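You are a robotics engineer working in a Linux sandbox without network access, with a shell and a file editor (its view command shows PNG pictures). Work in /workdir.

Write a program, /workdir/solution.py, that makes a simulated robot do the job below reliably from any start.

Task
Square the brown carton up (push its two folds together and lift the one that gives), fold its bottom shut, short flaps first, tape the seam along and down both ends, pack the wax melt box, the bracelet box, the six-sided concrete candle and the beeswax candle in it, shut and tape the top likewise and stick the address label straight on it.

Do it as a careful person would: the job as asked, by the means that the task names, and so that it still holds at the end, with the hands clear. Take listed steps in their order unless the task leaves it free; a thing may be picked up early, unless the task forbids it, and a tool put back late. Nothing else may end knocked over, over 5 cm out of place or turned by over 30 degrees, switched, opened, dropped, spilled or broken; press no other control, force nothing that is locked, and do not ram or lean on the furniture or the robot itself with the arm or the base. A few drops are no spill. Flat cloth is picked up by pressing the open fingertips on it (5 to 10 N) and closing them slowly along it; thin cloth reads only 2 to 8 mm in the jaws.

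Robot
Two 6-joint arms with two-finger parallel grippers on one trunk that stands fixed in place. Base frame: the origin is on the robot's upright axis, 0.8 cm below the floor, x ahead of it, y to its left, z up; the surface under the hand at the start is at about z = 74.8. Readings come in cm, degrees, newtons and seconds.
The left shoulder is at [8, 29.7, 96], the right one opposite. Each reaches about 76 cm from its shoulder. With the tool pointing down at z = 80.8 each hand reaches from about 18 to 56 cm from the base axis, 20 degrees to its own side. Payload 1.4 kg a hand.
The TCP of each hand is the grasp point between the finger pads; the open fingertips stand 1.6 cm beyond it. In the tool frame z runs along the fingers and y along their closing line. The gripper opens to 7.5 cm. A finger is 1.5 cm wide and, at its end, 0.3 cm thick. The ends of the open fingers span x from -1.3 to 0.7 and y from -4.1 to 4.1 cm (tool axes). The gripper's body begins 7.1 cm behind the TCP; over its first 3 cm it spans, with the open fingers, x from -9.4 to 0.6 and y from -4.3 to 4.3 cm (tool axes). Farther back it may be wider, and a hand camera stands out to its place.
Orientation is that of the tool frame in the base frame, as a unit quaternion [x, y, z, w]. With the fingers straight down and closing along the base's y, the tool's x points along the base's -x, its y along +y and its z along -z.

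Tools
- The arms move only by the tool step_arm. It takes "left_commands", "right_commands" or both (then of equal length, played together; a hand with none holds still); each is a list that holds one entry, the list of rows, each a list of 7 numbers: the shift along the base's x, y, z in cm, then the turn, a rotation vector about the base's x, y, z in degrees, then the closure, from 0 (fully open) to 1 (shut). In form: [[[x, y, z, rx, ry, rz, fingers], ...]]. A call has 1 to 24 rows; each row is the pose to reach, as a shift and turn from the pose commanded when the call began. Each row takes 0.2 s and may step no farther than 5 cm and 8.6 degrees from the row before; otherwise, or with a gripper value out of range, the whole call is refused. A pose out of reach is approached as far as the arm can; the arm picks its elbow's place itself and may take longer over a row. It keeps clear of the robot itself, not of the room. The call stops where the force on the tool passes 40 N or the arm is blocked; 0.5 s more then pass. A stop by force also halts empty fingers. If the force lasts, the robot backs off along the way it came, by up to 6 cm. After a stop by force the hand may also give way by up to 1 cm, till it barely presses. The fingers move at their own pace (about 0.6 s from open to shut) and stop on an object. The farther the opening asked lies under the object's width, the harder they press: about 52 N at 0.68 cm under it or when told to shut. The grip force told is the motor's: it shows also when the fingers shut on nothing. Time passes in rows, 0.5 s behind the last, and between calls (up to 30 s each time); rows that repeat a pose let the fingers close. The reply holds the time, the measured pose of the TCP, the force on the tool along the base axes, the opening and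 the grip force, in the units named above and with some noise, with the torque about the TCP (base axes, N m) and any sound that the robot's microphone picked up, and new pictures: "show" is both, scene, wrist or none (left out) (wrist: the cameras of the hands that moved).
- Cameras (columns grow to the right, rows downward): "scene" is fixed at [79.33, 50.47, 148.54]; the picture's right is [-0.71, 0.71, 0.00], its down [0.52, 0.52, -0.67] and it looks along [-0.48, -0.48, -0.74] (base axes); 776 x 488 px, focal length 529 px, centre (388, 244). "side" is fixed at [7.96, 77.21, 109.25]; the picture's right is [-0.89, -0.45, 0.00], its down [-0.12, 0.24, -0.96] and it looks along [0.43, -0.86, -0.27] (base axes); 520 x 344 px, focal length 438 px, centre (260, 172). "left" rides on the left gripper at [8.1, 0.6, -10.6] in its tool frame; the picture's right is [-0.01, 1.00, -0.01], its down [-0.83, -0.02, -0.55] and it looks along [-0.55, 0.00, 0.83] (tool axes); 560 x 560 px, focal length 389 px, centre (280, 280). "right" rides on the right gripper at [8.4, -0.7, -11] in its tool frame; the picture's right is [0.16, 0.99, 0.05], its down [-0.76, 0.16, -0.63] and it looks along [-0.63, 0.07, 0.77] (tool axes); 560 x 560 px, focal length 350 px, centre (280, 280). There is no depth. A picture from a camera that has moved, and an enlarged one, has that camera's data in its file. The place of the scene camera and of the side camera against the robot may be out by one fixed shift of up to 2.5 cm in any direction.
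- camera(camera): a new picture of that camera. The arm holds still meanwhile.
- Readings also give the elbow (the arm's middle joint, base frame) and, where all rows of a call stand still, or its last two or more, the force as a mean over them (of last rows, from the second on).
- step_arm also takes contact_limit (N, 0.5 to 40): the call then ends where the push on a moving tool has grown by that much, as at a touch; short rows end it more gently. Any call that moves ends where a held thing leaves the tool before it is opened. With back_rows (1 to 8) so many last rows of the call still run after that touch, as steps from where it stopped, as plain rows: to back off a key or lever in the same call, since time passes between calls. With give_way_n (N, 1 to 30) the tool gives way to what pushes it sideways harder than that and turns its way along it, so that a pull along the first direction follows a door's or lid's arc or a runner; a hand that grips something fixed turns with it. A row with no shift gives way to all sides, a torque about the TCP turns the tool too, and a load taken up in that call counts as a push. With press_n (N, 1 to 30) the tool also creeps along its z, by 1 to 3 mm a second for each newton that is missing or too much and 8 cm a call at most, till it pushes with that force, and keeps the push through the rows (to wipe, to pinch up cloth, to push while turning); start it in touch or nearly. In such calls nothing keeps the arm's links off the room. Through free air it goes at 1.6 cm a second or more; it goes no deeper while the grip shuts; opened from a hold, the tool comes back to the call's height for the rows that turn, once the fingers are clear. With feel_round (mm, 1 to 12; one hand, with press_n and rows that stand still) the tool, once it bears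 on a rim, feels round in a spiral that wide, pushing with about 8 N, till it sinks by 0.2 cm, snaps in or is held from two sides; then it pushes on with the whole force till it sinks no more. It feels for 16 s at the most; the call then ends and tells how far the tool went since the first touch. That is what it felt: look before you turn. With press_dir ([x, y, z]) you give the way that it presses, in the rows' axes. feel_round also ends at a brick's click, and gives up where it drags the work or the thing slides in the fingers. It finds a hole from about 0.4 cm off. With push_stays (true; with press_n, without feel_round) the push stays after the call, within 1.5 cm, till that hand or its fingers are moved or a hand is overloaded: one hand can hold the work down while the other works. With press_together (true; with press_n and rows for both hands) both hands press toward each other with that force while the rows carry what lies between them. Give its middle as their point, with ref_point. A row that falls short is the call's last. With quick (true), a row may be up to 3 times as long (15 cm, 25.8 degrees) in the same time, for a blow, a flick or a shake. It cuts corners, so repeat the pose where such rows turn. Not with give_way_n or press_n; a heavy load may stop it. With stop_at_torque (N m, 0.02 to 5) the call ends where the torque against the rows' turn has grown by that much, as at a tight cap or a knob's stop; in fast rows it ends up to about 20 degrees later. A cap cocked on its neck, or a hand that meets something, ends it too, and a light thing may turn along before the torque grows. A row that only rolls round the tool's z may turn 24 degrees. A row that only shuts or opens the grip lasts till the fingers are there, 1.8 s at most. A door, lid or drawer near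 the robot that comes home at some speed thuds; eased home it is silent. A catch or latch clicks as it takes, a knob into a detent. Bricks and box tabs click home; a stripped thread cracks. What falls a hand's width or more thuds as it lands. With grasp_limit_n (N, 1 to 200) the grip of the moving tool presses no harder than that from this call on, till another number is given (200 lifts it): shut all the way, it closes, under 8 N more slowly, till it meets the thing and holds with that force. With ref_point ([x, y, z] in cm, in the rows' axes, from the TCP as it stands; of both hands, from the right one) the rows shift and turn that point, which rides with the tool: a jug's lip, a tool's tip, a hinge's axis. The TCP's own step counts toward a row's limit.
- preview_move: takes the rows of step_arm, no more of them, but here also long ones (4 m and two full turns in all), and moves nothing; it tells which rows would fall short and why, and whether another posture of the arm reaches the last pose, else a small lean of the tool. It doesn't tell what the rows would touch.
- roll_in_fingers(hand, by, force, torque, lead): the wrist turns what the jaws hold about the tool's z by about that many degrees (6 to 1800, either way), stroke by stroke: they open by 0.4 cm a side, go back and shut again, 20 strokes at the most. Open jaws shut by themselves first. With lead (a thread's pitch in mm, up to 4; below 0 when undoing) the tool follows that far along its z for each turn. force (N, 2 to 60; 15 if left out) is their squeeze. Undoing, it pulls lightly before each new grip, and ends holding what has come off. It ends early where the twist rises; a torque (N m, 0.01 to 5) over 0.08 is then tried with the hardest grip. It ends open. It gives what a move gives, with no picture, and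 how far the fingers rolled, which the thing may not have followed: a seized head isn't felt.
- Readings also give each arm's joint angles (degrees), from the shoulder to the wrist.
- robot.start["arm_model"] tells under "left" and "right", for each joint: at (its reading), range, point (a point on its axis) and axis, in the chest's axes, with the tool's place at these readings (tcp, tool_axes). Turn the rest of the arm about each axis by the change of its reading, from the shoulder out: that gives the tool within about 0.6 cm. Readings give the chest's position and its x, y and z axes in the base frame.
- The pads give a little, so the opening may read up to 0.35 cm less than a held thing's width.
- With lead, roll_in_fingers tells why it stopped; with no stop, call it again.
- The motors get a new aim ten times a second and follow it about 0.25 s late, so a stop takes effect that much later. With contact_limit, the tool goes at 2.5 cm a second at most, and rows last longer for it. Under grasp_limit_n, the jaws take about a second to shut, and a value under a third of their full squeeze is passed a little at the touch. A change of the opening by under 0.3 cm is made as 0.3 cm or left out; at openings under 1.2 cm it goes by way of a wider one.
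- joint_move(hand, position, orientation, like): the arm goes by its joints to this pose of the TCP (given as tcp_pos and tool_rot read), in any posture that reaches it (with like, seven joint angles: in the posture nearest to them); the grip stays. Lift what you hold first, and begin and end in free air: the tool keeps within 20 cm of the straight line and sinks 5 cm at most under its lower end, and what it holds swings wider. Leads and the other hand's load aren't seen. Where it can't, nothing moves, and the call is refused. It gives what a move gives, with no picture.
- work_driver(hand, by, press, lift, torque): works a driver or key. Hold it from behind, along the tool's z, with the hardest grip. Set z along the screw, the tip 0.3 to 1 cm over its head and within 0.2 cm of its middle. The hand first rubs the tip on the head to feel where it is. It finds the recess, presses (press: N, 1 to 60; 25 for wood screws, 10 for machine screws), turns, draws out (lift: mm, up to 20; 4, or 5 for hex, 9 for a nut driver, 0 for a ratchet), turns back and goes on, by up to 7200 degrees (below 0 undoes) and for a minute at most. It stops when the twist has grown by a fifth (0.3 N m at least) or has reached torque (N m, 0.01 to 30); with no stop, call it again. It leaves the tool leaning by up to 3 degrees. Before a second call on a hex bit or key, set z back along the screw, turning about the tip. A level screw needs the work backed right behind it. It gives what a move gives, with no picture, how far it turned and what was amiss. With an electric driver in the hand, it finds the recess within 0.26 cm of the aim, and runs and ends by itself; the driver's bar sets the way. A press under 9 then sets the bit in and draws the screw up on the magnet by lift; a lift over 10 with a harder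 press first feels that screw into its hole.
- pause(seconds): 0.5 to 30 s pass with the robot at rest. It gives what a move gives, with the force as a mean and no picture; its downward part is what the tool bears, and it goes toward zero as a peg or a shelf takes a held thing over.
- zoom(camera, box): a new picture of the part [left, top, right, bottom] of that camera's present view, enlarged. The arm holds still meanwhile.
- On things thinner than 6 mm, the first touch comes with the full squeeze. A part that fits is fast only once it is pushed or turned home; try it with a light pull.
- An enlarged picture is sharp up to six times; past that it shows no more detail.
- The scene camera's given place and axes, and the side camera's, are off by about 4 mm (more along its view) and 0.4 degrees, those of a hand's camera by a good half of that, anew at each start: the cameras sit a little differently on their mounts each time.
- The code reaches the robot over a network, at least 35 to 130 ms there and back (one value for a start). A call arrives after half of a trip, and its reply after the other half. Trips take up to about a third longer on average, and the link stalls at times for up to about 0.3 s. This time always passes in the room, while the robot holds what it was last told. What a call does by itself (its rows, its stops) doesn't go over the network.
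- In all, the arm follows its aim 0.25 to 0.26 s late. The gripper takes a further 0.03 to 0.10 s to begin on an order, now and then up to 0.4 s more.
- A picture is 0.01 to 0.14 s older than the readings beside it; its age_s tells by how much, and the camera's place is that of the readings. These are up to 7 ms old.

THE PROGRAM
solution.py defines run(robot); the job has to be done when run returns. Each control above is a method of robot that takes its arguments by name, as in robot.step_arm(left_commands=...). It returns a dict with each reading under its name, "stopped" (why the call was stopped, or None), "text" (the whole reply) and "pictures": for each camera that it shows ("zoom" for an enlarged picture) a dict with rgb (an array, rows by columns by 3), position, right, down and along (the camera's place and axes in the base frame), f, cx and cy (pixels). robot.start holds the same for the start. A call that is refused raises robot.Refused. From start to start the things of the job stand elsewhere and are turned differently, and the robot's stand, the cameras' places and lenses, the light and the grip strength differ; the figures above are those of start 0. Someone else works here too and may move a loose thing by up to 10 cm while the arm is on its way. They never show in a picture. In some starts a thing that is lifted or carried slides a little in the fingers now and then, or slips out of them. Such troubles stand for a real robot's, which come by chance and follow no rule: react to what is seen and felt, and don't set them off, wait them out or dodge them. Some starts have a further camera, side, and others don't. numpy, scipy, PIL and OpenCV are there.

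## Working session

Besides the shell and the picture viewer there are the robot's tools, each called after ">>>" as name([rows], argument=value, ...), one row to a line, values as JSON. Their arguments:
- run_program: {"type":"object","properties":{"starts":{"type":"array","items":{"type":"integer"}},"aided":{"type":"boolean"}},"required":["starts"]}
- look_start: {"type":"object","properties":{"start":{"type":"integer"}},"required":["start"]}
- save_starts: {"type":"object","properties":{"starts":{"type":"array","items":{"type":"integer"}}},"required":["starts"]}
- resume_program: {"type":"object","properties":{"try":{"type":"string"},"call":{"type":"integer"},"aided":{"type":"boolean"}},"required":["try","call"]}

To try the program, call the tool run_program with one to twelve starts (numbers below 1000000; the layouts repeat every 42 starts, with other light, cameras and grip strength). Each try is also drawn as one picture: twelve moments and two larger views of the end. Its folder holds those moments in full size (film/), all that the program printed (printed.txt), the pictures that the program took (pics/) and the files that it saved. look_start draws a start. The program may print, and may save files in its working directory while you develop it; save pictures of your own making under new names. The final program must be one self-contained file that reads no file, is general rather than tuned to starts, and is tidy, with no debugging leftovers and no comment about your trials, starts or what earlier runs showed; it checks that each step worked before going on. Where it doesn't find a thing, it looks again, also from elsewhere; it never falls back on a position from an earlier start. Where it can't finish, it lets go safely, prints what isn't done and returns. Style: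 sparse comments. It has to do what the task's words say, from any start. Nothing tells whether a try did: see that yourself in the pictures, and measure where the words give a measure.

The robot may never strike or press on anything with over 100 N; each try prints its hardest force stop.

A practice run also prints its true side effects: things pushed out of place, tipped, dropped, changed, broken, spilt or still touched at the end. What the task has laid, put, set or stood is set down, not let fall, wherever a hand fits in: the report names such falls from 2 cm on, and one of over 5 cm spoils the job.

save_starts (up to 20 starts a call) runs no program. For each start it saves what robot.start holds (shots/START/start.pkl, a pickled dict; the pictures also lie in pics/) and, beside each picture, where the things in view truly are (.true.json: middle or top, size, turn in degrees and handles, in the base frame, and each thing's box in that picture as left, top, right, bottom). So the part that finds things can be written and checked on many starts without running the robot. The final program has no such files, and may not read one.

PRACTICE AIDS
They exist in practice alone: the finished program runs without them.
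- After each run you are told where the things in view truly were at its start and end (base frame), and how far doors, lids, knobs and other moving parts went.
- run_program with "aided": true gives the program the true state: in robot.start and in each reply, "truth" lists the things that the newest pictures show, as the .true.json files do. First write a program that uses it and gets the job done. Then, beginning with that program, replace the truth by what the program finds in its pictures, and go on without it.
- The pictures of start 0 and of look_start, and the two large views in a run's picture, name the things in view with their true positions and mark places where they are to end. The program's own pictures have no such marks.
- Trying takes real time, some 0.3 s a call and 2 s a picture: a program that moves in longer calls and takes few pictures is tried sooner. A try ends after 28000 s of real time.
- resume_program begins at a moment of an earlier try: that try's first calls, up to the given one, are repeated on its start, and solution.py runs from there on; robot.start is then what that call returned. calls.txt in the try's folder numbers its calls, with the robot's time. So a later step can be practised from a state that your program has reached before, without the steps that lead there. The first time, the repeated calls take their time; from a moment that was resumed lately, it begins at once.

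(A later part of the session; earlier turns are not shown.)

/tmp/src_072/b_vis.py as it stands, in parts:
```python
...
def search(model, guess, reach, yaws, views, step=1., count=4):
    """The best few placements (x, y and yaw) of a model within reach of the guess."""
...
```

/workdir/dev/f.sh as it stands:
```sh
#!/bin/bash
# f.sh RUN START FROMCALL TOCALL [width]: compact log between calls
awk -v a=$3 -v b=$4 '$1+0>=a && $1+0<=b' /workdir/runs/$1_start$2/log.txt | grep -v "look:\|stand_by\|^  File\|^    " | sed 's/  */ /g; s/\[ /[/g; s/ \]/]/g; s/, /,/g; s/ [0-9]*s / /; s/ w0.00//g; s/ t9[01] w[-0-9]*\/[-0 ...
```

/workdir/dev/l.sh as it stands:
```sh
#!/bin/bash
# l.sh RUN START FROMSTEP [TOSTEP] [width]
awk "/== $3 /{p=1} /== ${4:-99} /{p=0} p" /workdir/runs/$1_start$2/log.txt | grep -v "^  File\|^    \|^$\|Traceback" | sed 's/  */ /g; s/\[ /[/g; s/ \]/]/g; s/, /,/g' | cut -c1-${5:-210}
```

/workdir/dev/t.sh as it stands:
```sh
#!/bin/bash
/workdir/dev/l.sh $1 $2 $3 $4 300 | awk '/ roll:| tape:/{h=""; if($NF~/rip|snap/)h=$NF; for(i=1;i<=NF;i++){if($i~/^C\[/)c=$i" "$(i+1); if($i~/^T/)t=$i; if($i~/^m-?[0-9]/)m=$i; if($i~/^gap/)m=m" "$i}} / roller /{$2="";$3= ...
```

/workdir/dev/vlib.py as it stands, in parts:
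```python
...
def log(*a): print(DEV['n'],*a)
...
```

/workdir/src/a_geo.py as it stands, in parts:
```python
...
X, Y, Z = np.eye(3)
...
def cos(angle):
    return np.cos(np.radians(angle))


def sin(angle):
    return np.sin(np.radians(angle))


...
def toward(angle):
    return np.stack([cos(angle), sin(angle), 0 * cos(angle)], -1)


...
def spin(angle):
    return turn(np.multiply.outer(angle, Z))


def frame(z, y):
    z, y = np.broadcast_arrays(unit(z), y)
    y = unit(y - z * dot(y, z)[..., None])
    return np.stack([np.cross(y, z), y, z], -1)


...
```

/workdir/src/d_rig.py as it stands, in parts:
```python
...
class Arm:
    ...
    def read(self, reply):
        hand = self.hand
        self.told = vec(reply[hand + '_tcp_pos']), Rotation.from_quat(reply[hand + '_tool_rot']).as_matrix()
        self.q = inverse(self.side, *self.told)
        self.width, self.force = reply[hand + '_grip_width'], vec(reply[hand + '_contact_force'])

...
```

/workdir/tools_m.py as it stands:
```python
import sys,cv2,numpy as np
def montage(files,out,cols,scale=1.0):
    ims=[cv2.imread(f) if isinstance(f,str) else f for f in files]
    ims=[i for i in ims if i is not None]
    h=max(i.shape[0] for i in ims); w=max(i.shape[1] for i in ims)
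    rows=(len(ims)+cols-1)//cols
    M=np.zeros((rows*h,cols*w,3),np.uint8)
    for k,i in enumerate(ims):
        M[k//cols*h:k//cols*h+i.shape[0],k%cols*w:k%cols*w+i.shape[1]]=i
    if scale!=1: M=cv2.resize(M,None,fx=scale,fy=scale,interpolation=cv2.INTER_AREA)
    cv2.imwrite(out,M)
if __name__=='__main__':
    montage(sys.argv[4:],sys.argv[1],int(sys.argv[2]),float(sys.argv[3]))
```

View /tmp/o.png

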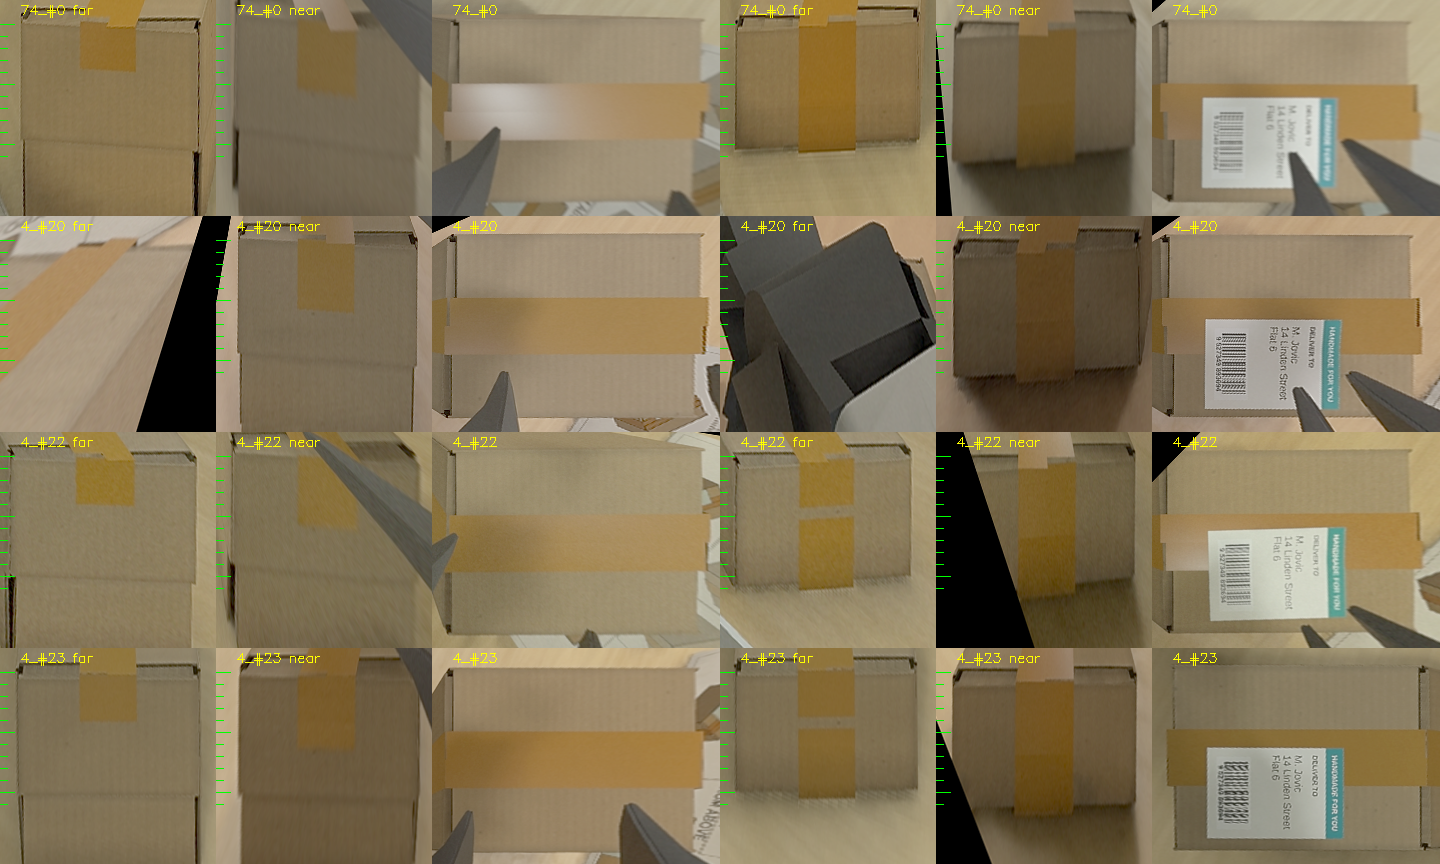

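```bash
cd /workdir; cat > /tmp/c.py <<'E'
exec(open('/workdir/dev/vlib.py').read())
for f in sorted(glob.glob('runs/0[67]*/log.txt')):
    L=open(f).read().split('\n'); S=[l.split() for l in L if ' side ' in l]; T=[l for l in L if 'turn_over:' in l]
    if len(S)<2 or len(T)<8: continue
    o=[]
    for s,side in zip(S,(1,-1)):
        az,dip,roll=map(float,s[4:7]); R=frame(toward(az-90*side)*cos(dip)-sin(dip)*Z,Z)@spin(roll); o.append((-side*Y@R)[:2])
    print(f[5:-8],*o,[re.search(r'C\[.*, (\S+)\] y(\S+)',t).groups() for t in T[4:6]])
E
python3 /tmp/c.py; dev/t.sh 074 22 6 7 | sed -n 3,9p;  dev/t.sh 074 0 12 13 | sed -n 3,9p
```

```text
068_start12 [-0.14 -0.24] [0.37 0.48] [('87.6', '4'), ('83.1', '4')]
068_start16 [-0.14 -0.24] [0.31 0.48] [('89.3', '-8'), ('86.0', '-1')]
068_start4 [-0.09 -0.26] [-0.27  0.44] [('87.2', '5'), ('82.7', '7')]
068_start9 [-0.22 -0.16] [-0.17  0.48] [('89.0', '5'), ('84.7', '6')]
069_start12 [-0.19 -0.21] [0.37 0.48] [('96.4', '-173'), ('83.1', '3')]
069_start3 [-0.14 -0.24] [0.09 0.56] [('87.8', '1'), ('83.7', '1')]
069_start7 [-0.22 -0.16] [0.09 0.56] [('88.3', '0'), ('84.0', '-2')]
069_start9 [-0.19 -0.21] [0.37 0.48] [('89.2', '0'), ('85.1', '1')]
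073_start0 [-0.09 -0.26] [0.01 0.6 ] [('89.0', '7'), ('84.7', '6')]
073_start1 [-0.25 -0.11] [0.14 0.59] [('88.3', '3'), ('84.1', '1')]
073_start10 [-0.22 -0.16] [0.01 0.6 ] [('88.0', '5'), ('83.6', '3')]
073_start11 [-0.22 -0.16] [0.4 0.4] [('89.9', '-3'), ('86.0', '-1')]
073_start2 [-0.22 -0.16] [0.09 0.56] [('88.4', '-1'), ('84.5', '-1')]
073_start5 [ 0.   -0.24] [0.26 0.55] [('88.5', '3'), ('85.4', '8')]
073_start6 [-0.27 -0.06] [0.14 0.59] [('89.1', '2'), ('85.0', '5')]
074_start0 [-0.14 -0.24] [-0.11  0.59] [('89.2', '7'), ('84.8', '3')]
074_start2 [-0.22 -0.16] [-0.03  0.57] [('96.8', '-170'), ('92.6', '-171')]
074_start20 [-0.19 -0.21] [0.01 0.6 ] [('87.9', '6'), ('83.6', '7')]
074_start21 [-0.14 -0.24] [0.01 0.6 ] [('87.6', '7'), ('83.4', '8')]
074_start22 [-0.22 -0.16] [0.31 0.48] [('88.4', '-4'), ('84.7', '2')]
074_start23 [ 0.   -0.24] [0.4 0.4] [('97.6', '-169'), ('84.8', '9')]
074_start5 [ 0.   -0.24] [0.37 0.48] [('97.5', '-170'), ('86.5', '15')]
074_start8 [-0.14 -0.24] [0.4 0.4] [('88.8', '0'), ('84.7', '2')]
216   [14.4 0.7 -1.] 45 true [14. 0.9 -1.4] 46 -6 90 f [1 0 -1] [-0. 0.1 0.] m32 C[45.2,4.6,86.5] y-149 T-,-,-,0 
217   [14.2 0.2 -3.6] 53 true [13.8 0.4 -3.7] 54 -8 90 f [1 1 -2] [-0. 0. 0.] m20 C[45.2,4.6,86.5] y-149 T-,-,-,0 
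219   [12.3 0.4 -4.2] 58 true [12.3 0.4 -4.2] 58 -9 91 f [-6 0 -2] [-0. -0.2 0.] m18 C[45.2,4.6,86.5] y-149 T-,-,-,0 
220   [11.9 -0.1 -3.2] 58 true [11.8 0.4 -3.1] 58 -9 90 f [-6 1 -1] [-0.3 -0.1 0.] m13 C[45.2,4.6,86.5] y-149 T-,-,-,0 rip
221   [11.8 -0.4 -2.1] 56 true [11.9 0.1 -2.3] 56 -9 90 f [-7 0 2] [-0.4 0.1 0.] m15 C[45.2,4.6,86.5] y-149 T-,-,-,0 
222   [11. 0.7 0.6] 53 true [11. 0.9 0.6] 53 -3 92 f [-5 1 -2] [-0.4 -0.3 0.] m16 C[45.2,4.6,86.5] y-149 T-,-,-,0 rip
223   [10.5 0.4 1.1] 50 true [10.3 0.7 1.] 50 0 92 f [-4 0 -1] [-0.4 -0.6 0.] m17 C[45.2,4.6,86.5] y-149 T-,-,-,0 
486   [14.4 0.1 -1.2] 45 true [14.2 0.1 -1.5] 46 -8 90 f [1 0 -1] [-0. -0.1 0.] m29 C[40.4,9.0,80.3] y43 T90,90,89,90 
487   [14.1 -0.3 -3.5] 53 true [14. -0.3 -3.6] 53 -11 90 f [1 1 -3] [-0. 0.1 0.] m27 C[40.4,9.0,80.3] y43 T90,90,89,90 
489   [12.1 0.3 -4.5] 58 true [12.6 0. -4.3] 57 -11 91 f [-5 0 -2] [-0.2 -0.1 0.] m25 C[40.4,9.0,80.3] y43 T90,90,90,90 
490   [11.9 -0.1 -3.6] 58 true [12.6 0.2 -3.5] 56 -10 90 f [-7 0 1] [-0.3 -0.1 0.] m23 C[40.4,9.0,80.3] y43 T90,90,90,90 rip
491   [11.8 -0.4 -2.1] 56 true [12.6 0. -2.] 54 -10 90 f [-7 0 2] [-0.4 0.2 0.] m25 C[40.4,9.0,80.3] y43 T90,90,90,90 rip
492   [11.2 0.3 0.1] 53 true [11.9 0.8 0.3] 52 -5 91 f [-5 1 0] [-0.4 -0. 0.] m26 C[40.4,8.9,80.3] y43 T90,90,90,90 rip
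493   [9.8 1. 0.8] 52 true [10.3 1.2 1.] 51 0 93 f [-2 0 -2] [-0.4 -0.7 0.] m25 C[40.4,8.9,80.3] y43 T90,90,90,90 
```

```bash
cd /workdir; dev/f.sh 074 8 41 100 150 's/C\[.*//' | cut -c1-140; dev/f.sh 074 21 0 96 230 's/C\[.*//'; grep -h " watch " runs/074_start{0,8,20,21,22,23}/log.txt | awk '$4<0.5' | cut -c1-130
```

```text
42 see bracelet box 0.72 [42. 31.26 74.68 163.5 0. 0. 0.95] ERR[-0.1 0.1 -0.2] 1 k1.00
42 shift bracelet box [36. 42. 74.68 135.] flaw 0.0 price 0.0 [40. 29. 37. 40.] -5.0 0.0
43 pick:1108 L[41.8 31.2 81.5] F[-7 1 1] w7.49 m30 
44 see bracelet box 0.79 [41.79 31.37 74.68 163.01 0. 0. 0.95] ERR[-0.3 0.2 -0.2] 0 k1.00
44 see bracelet box 0.78 [41.85 31.33 74.68 163.18 0. 0. 0.95] ERR[-0.2 0.1 -0.2] 0 k1.00
45 pick:1112 L[41.5 31.3 76.] F[-5 1 2] w7.49 m34 
46 take:1081 L[41.5 31.4 76.] F[0 0 2] m40 
47 take:1083 L[41.5 31.4 76.] F[2 0 2] w7.25 m40 
47 !!TROUBLE the bracelet box is not in the fingers
48 withdraw:2045 L[41.9 31.3 84.7] F[1 0 -4] w7.25 m23 
48 site [42. 8. 74.68 -90.] flaw 0.0 cost 0.7 [51. 38. 39. 39.] [48. 43. 21. 9. 17. 16.]
50 see bracelet box 0.75 [35.48 32.78 74.68 163.97 0. 0. 0.95] ERR[-0.2 0.1 -0.2] -0 k1.00
50 shift bracelet box [36. 40. 74.68 135.] flaw 0.0 price 0.0 [38. 37. 36. 40.] -5.0 0.0
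51 pick:1108 L[35.1 32.6 81.6] F[-2 0 2] w7.25 m35 
52 see bracelet box 0.75 [35.37 32.85 74.68 164.19 0. 0. 0.95] ERR[-0.3 0.2 -0.2] 0 k1.00
52 see bracelet box 0.79 [35.42 32.81 74.68 164.13 0. 0. 0.95] ERR[-0.3 0.1 -0.2] 0 k1.00
53 pick:1112 L[35.1 32.8 76.1] F[0 0 3] w7.25 m38 
54 take:1081 L[35.1 32.9 76.] F[-6 -1 3] w5.28 m38 
55 pick:1115 L[35. 33. 81.8] F[0 0 -4] w5.25 m37 
56 put:1144 L[35.7 40. 81.1] F[2 -1 -1] w5.25 m38 
57 inhand bracelet box 0.78 [0.1 -0.1 -0.8 -0. -4.5 0.1] ERR[-0.2 0.2 -0.3] 44 k1.00
58 put:1146 L[35.6 40.1 77.] F[-5 0 2] w5.25 m39 
59 release:1092 L[35.6 40.2 77.] F[0 0 0] w7.33 m39 
60 put:1148 L[35.9 40.4 82.1] F[0 -1 -4] w7.33 m36 
62 see concrete candle 0.68 [53.63 30.33 74.68 1.64 0. 0. 1.05] ERR[-0.1 0.2 -0.1] 1 k0.99
62 shift concrete candle [42. 50. 74.68 30.] flaw 0.0 price 0.1 [21. 10. 36. 26.] -5.0 0.0
63 pick:1108 L[53.6 30.2 83.] F[0 0 2] w7.33 m11 
64 see concrete candle 0.73 [53.65 30.48 74.68 0.76 0. 0. 1.05] ERR[-0. 0.4 -0.1] -0 k0.99
64 see concrete candle 0.74 [53.64 30.43 74.68 0.91 0. 0. 1.05] ERR[-0.1 0.3 -0.1] -0 k0.99
65 pick:1112 L[53.3 30.1 77.5] F[-1 -1 3] w7.33 m15 
66 take:1081 L[53.4 30.1 77.3] F[2 0 2] w5.30 m21 
67 pick:1115 L[53.5 30.1 82.7] F[1 0 -4] w5.30 m10 
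68 put:1144 L[41.7 49.6 81.7] F[8 5 -3] w5.30 m12 
69 inhand concrete candle 0.69 [0.1 -0.1 -0.2 0. 0.2 -0.] ERR[-0.1 0.3 -0.] 0 k0.99
70 put:1146 L[41.9 49.8 77.6] F[-1 0 1] w5.30 m36 
71 release:1092 L[41.8 49.7 77.5] F[3 2 1] w7.31 m36 
72 put:1148 L[41.9 49.8 82.7] F[0 0 -2] w7.31 m26 
75 see tape gun 0.66 [49.88 -22.82 77.58 4.88 0. 0. 1.] ERR[-0. -0. -0.1] -0
75 shift tape gun [38. -42. 77.58 285.] flaw 0.0 price 0.0 [21. 25. 15. 19.] 35.0 0.0
76 pick:1108 R[44.7 -25. 81.] F[4 1 -2] w4.99 m25 
77 see tape gun 0.58 [50.01 -22.72 77.58 5.19 0. 0. 1.] ERR[0.1 0.1 -0.1] 0
77 see tape gun 0.64 [49.95 -22.76 77.58 5.05 0. 0. 1.] ERR[0.1 0. -0.1] 0
78 pick:1112 R[45. -25. 75.8] F[1 -1 2] w4.99 m22 
79 take:1081 R[45. -25. 75.8] F[2 0 3] w2.18 m22 
80 pick:1115 !!STOP stopped in row 6 (right hand): the held thing left the tool; the commanded pose is now the measured one R[46.6 -24.9 82.
80 !!TROUBLE stopped in row 6 (right hand): the held thing left the tool; the commanded pose is now the measured one
81 release:1092 R[46.6 -24.9 82.5] F[0 0 -2] w4.00 m26 
81 site [42. 8. 74.68 -90.] flaw 0.0 cost 0.7 [51. 38. 39. 39.] [48. 43. 21. 9. 17. 16.]
84 see tape gun 0.6 [50.83 -20.09 77.58 -54.64 0. 0. 1.] ERR[0.7 4. -0.1] 25
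84 shift tape gun [40. -36. 77.58 285.] flaw 0.0 price 0.0 [34. 34. 24. 28.] 40.0 0.0
85 pick:1108 R[46.4 -16.8 81.4] F[-6 -4 0] w4.99 m34 
86 see tape gun 0.5 [50.78 -20.13 77.58 -54.21 0. 0. 1.] ERR[0.7 4. -0.1] 26
86 see tape gun 0.56 [50.76 -20.14 77.58 -53.61 0. 0. 1.] ERR[0.7 4. -0.1] 26
87 pick:1112 R[46.2 -17.2 75.9] F[-3 0 3] w4.99 m36 
88 take:1081 R[46.1 -17.2 75.8] F[-4 -3 3] m36 
89 take:1083 R[46.1 -17.1 75.8] F[2 2 1] w5.04 m36 
89 !!TROUBLE the tape gun is not in the fingers
90 withdraw:2045 R[45. -15.7 86.7] F[1 0 -3] w5.04 m27 
90 site [42. 12. 74.68 -100.] flaw 0.0 cost 0.9 [36. 29. 22. 14.] [32. 54. 16. 23. 27. 26.]
92 see tape gun 0.69 [50.19 -24.17 77.58 10.02 0. 0. 1.] ERR[0.1 -0.1 -0.1] 0
92 shift tape gun [52. -28. 77.58 0.] flaw 0.0 price 0.0 [17. 20. 20. 23.] 40.0 0.0
93 pick:1108 R[45.3 -27. 81.] F[4 1 -2] w5.04 m20 
94 see tape gun 0.61 [50.19 -24.2 77.58 9.48 0. 0. 1.] ERR[0.1 -0.1 -0.1] -1
94 see tape gun 0.65 [50.18 -24.16 77.58 9.71 0. 0. 1.] ERR[0.1 -0.1 -0.1] -0
95 pick:1112 R[45.5 -27. 75.8] F[0 0 4] w5.04 m17 
96 take:1081 R[45.6 -27. 75.8] F[-5 0 1] w2.18 m17 
97 pick:1115 R[46. -26.8 82.] F[5 1 -8] w2.18 m21 
98 put:1144 R[47. -29.8 81.1] F[-6 0 -2] w2.18 m22 
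100 inhand tape gun 0.58 [0.1 -0. 0.1 0. 0.9 0.9] ERR[0.3 -0. -0.] -1
0 == 0 survey
40 !!TROUBLE the carton was not found
79 calibrated [32.16 15.78 73.8 -92.04 2.1] 10 4.052681034109375 [3.5 1.8 3. 4. 3. 1.9 1.6 1.6 1. 1.7]
79 rev 0.30609708179066153 0.4914216372631382 [0.52 0.55 0.61 0.39 0.53 0.28 0.49 0.44 0.58 0.32 0.51 0.37 0.68]
79 calibrated [32.4 16.09 73.62 -92.54 2.1] 13 4.06623328928687 [3.5 2.7 2.6 2. 1.9 2.6 2.6 1.8 1.9 2. 1.2 2. 1.4]
79 table 0.6834039215686275 [20.96 3.93 73.62 0.67]
79 tape gun 0.74 [51.85 -19.7 76.52 25.87 0. 0. 1.] ERR[-0.3 -0.3 0.1] -0
79 label 0.73 [41.07 -40.27 81.26 -29.92] ERR[-0.3 -0.2 0.3] 0
79 bracelet box 0.76 [47.87 39.69 73.62 160.43 0. 0. 1.] ERR[-0. -0.6 0.] -1 k0.98
79 beeswax candle 0.75 [56.08 25.28 73.62 0. 0. 0. 0.9] ERR[-0.2 -0.5 -0.] 11 k0.97
79 wax melt box 0.74 [35.6 31.34 73.62 161.3 0. 0. 1.01] ERR[0.2 -0.6 0.1] 0 k0.99
79 concrete candle 0.59 [37.67 40.78 73.62 13.26 0. 0. 0.93] ERR[0.2 -0.6 0.1] 0 k1.01
80 == 1 make_room
80 site [42. 10. 73.62 -90.] flaw 0.0 cost 0.7 [48. 36. 37. 31.] [50. 45. 21. 10. 19. 18.]
82 see wax melt box 0.75 [35.81 31.32 73.62 161.5 0. 0. 1.01] ERR[0.4 -0.6 0.1] 1 k0.99
82 shift wax melt box [28. 50. 73.62 150.] flaw 0.0 price 0.0 [40. 35. 30. 34.] -5.0 0.0
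83 pick:1108 L[35.5 31.3 80.3] F[-6 0 0] w7.49 m29 
84 see wax melt box 0.79 [35.89 31.38 73.62 161.57 0. 0. 1.01] ERR[0.5 -0.5 0.1] 1 k0.99
84 see wax melt box 0.8 [35.88 31.34 73.62 161.54 0. 0. 1.01] ERR[0.5 -0.6 0.1] 1 k0.99
85 pick:1112 L[35.4 31.3 75.] F[-1 0 3] w7.49 m40 
86 take:1081 L[35.5 31.5 74.9] F[3 -1 3] w5.33 m40 
87 pick:1115 !!STOP stopped in row 5 (left hand): the held thing left the tool; the commanded pose is now the measured one L[35.6 31.4 80.6] F[-3 0 -1] w3.02 m35 
87 !!TROUBLE stopped in row 5 (left hand): the held thing left the tool; the commanded pose is now the measured one
88 release:1092 L[35.6 31.4 80.6] F[0 0 0] w4.00 m35 
88 site [44. 8. 73.62 -100.] flaw 0.0 cost 0.8 [32. 26. 20. 11.] [36. 48. 30. 18. 26. 25.]
91 see beeswax candle 0.66 [56.51 24.9 73.62 0. 0. 0. 0.9] ERR[0.2 -0.9 -0.] 11 k0.97
91 shift beeswax candle [44. 52. 73.62 45.] flaw 0.0 price 0.1 [11. 11. 22. 22.] -10.0 0.0
92 pick:1108 L[56.8 25.1 83.6] F[-10 3 -1] w5.80 m11 w2/178 B0,-,0,- T0,-0,0,0 
93 see beeswax candle 0.69 [56.59 25.32 73.62 0. 0. 0. 0.9] ERR[0.3 -0.5 -0.] 11 k0.97
93 see beeswax candle 0.73 [56.53 25.16 73.62 0. 0. 0. 0.9] ERR[0.2 -0.6 -0.] 11 k0.97
94 pick:1112 L[56.6 25.4 78.1] F[-4 0 2] w5.80 m10 
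95 take:1081 L[56.7 25.4 78.] F[-2 1 1] w3.78 m10 
96 pick:1115 L[56.7 25.4 83.5] F[-1 0 -4] w3.78 m10 
259 532s watch 0.49 [47.8 -1.  74.9 35.7 87.7 90.  90.  90.  90.   0. ] ERR[-0.2  0.1  0. ] -0 C[43.8, 5.4, 87.7] y-144 t90 w88/92
369 760s watch 0.25 [ 40.9  12.8  74.9  71.8  92.8  43.9 -62.4  -1.7 -16.6  90. ] ERR[-0.5  7.3  0.3] -1 C[34.0, 7.5, 80.3] y73 t9
510 1023s watch 0.42 [47.9 -1.7 74.7 36.5 88.4 90.  90.  90.  90.  90. ] ERR[0. 0. 0.] 1 C[43.5, 4.6, 80.3] y36 t90 w89/91 B90,-,9
510 1023s watch 0.42 [47.9 -1.7 74.7 36.5 88.4 90.  90.  90.  90.  90. ] ERR[0. 0. 0.] 1 C[43.5, 4.6, 80.3] y36 t90 w89/91 B90,-,9
510 1023s watch 0.42 [47.9 -1.7 74.7 36.5 88.4 90.  90.  90.  90.  90. ] ERR[0. 0. 0.] 1 C[43.5, 4.6, 80.3] y36 t90 w89/91 B90,-,9
522 1045s watch 0.44 [47.9 -1.4 74.7 36.6 88.4 90.  90.  90.  90.  90. ] ERR[-0.   0.2  0. ] 1 C[43.5, 4.6, 80.3] y36 t90 w89/- B-
522 1045s watch 0.44 [47.9 -1.4 74.7 36.6 88.4 90.  90.  90.  90.  90. ] ERR[-0.   0.2  0. ] 1 C[43.5, 4.6, 80.3] y36 t90 w89/- B-
522 1045s watch 0.44 [47.9 -1.4 74.7 36.6 88.4 90.  90.  90.  90.  90. ] ERR[-0.   0.2  0. ] 1 C[43.5, 4.6, 80.3] y36 t90 w89/- B-
539 1094s watch 0.41 [48.  -1.6 74.7 36.  88.4 90.  90.  90.  90.  90. ] ERR[0.2 0.1 0. ] 0 C[43.5, 4.7, 80.3] y36 t90 w89/91 B90,
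539 1094s watch 0.41 [48.  -1.6 74.7 36.  88.4 90.  90.  90.  90.  90. ] ERR[0.2 0.1 0. ] 0 C[43.5, 4.7, 80.3] y36 t90 w89/91 B90,
539 1094s watch 0.41 [48.  -1.6 74.7 36.  88.4 90.  90.  90.  90.  90. ] ERR[0.2 0.1 0. ] 0 C[43.5, 4.7, 80.3] y36 t90 w89/91 B90,
545 1102s watch 0.41 [47.9 -1.5 74.7 36.2 88.4 90.  90.  90.  90.  90. ] ERR[0.1 0.1 0. ] 0 C[43.5, 4.7, 80.3] y36 t90 w89/91 B90,
545 1102s watch 0.41 [47.9 -1.5 74.7 36.2 88.4 90.  90.  90.  90.  90. ] ERR[0.1 0.1 0. ] 0 C[43.5, 4.7, 80.3] y36 t90 w89/91 B90,
545 1102s watch 0.41 [47.9 -1.5 74.7 36.2 88.4 90.  90.  90.  90.  90. ] ERR[0.1 0.1 0. ] 0 C[43.5, 4.7, 80.3] y36 t90 w89/91 B90,
264 513s watch 0.48 [49.  -2.6 73.5 34.7 87.9 90.  90.  90.  90.   0. ] ERR[-1.  -0.3 -0.2] -0 C[45.9, 4.1, 86.5] y-145 t90 w88/92
522 1016s watch 0.46 [47.8 -1.4 73.5 36.1 90.6 90.  90.  90.  90.  90. ] ERR[-1.  -0.4  0.1] 0 C[44.2, 5.1, 79.1] y36 t90 w88/92 B
550 1079s watch 0.44 [47.8 -1.2 73.5 36.  90.6 90.  90.  90.  90.  90. ] ERR[-0.9 -0.1  0.1] 0 C[44.2, 5.1, 79.1] y36 t90 w88/92 B
550 1079s watch 0.44 [47.8 -1.2 73.5 36.  90.6 90.  90.  90.  90.  90. ] ERR[-0.9 -0.1  0.1] -0 C[44.2, 5.1, 79.1] y36 t90 w88/92 
550 1079s watch 0.44 [47.8 -1.2 73.5 36.  90.6 90.  90.  90.  90.  90. ] ERR[-0.9 -0.1  0.1] -0 C[44.2, 5.1, 79.1] y36 t90 w88/92 
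556 1086s watch 0.43 [47.8 -1.1 73.5 36.2 90.6 90.  90.  90.  90.  90. ] ERR[-1.  -0.1  0.1] 0 C[44.2, 5.1, 79.1] y36 t90 w88/92 B
556 1086s watch 0.43 [47.8 -1.1 73.5 36.2 90.6 90.  90.  90.  90.  90. ] ERR[-1.  -0.1  0.1] 0 C[44.2, 5.1, 79.1] y36 t90 w88/92 B
556 1086s watch 0.43 [47.8 -1.1 73.5 36.2 90.6 90.  90.  90.  90.  90. ] ERR[-1.  -0.1  0.1] 0 C[44.2, 5.1, 79.1] y36 t90 w88/92 B
326 666s watch 0.47 [48.9 -2.  73.6 37.3 88.8 90.  90.  90.  90.   0. ] ERR[-0.3 -0.6  0. ] 0 C[44.6, 4.8, 86.4] y-143 t90 w87/93 
593 1202s watch 0.45 [48.6 -0.  73.6 35.3 91.8 90.  90.  90.  90.  90. ] ERR[-0.2 -0.1  0.3] 0 C[44.1, 6.2, 79.0] y35 t90 w87/93 B
605 1221s watch 0.44 [48.5 -0.  73.6 35.2 91.8 90.  90.  90.  90.  90. ] ERR[-0.2 -0.1  0.3] 0 C[44.1, 6.2, 79.0] y35 t90 w87/- B-
605 1221s watch 0.45 [48.5 -0.  73.6 35.2 91.8 90.  90.  90.  90.  90. ] ERR[-0.2 -0.1  0.3] 0 C[44.1, 6.2, 79.0] y35 t90 w87/- B-
605 1221s watch 0.44 [48.5 -0.  73.6 35.2 91.8 90.  90.  90.  90.  90. ] ERR[-0.2 -0.1  0.3] 0 C[44.1, 6.2, 79.0] y35 t90 w87/- B-
621 1270s watch 0.45 [48.3 -0.2 73.6 34.9 91.8 90.  90.  90.  90.  90. ] ERR[-0.4 -0.2  0.3] -0 C[44.1, 6.2, 79.0] y35 t90 w87/93 
627 1275s watch 0.41 [48.3 -0.1 73.6 34.7 91.8 90.  90.  90.  90.  90. ] ERR[-0.4 -0.1  0.3] -0 C[44.1, 6.2, 79.0] y35 t90 w87/93 
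627 1275s watch 0.41 [48.3 -0.1 73.6 34.7 91.8 90.  90.  90.  90.  90. ] ERR[-0.4 -0.1  0.3] -0 C[44.1, 6.2, 79.0] y35 t90 w87/93 
627 1275s watch 0.41 [48.3 -0.1 73.6 34.7 91.8 90.  90.  90.  90.  90. ] ERR[-0.4 -0.1  0.3] -0 C[44.1, 6.2, 79.0] y35 t90 w87/93 
515 1080s watch 0.49 [48.  -0.4 73.6 34.8 91.5 90.  90.  90.  90.  90. ] ERR[-0.7  0.2  0.2] -0 C[44.2, 5.6, 79.1] y35 t90 w88/92 
527 1103s watch 0.49 [48.  -0.2 73.6 34.7 91.5 90.  90.  90.  90.  90. ] ERR[-0.7  0.3  0.2] -0 C[44.2, 5.6, 79.1] y35 t90 w88/92 
545 1151s watch 0.46 [47.9 -0.3 73.6 34.6 91.5 90.  90.  90.  90.  90. ] ERR[-0.8  0.3  0.2] -0 C[44.2, 5.6, 79.1] y35 t90 w88/92 
551 1156s watch 0.48 [48.  -0.3 73.6 34.6 91.5 90.  90.  90.  90.  90. ] ERR[-0.7  0.3  0.2] -0 C[44.2, 5.6, 79.1] y35 t90 w88/92 
539 1126s watch 0.47 [48.5 -1.4 75.3 31.5 89.9 90.  90.  90.  90.  90. ] ERR[0.2 0.5 0.5] 0 C[44.4, 4.7, 80.5] y31 t90 w90/90 B90,
550 1144s watch 0.47 [48.6 -1.1 75.3 31.5 89.9 90.  90.  90.  90.  90. ] ERR[0.2 0.8 0.5] 0 C[44.4, 4.7, 80.5] y31 t90 w90/90 B-,-
568 1191s watch 0.46 [48.7 -1.1 75.3 31.6 89.9 90.  90.  90.  90.  90. ] ERR[0.2 0.7 0.5] -0 C[44.5, 4.8, 80.5] y32 t90 w90/90 B90
574 1196s watch 0.45 [48.7 -1.2 75.3 31.4 89.9 90.  90.  90.  90.  90. ] ERR[0.2 0.6 0.5] -1 C[44.5, 4.8, 80.5] y32 t90 w90/90 B90
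574 1196s watch 0.45 [48.7 -1.2 75.3 31.4 89.9 90.  90.  90.  90.  90. ] ERR[0.2 0.6 0.5] -1 C[44.5, 4.8, 80.5] y32 t90 w90/90 B90
574 1196s watch 0.45 [48.7 -1.2 75.3 31.4 89.9 90.  90.  90.  90.  90. ] ERR[0.2 0.6 0.5] -1 C[44.5, 4.8, 80.5] y32 t90 w90/90 B90
```

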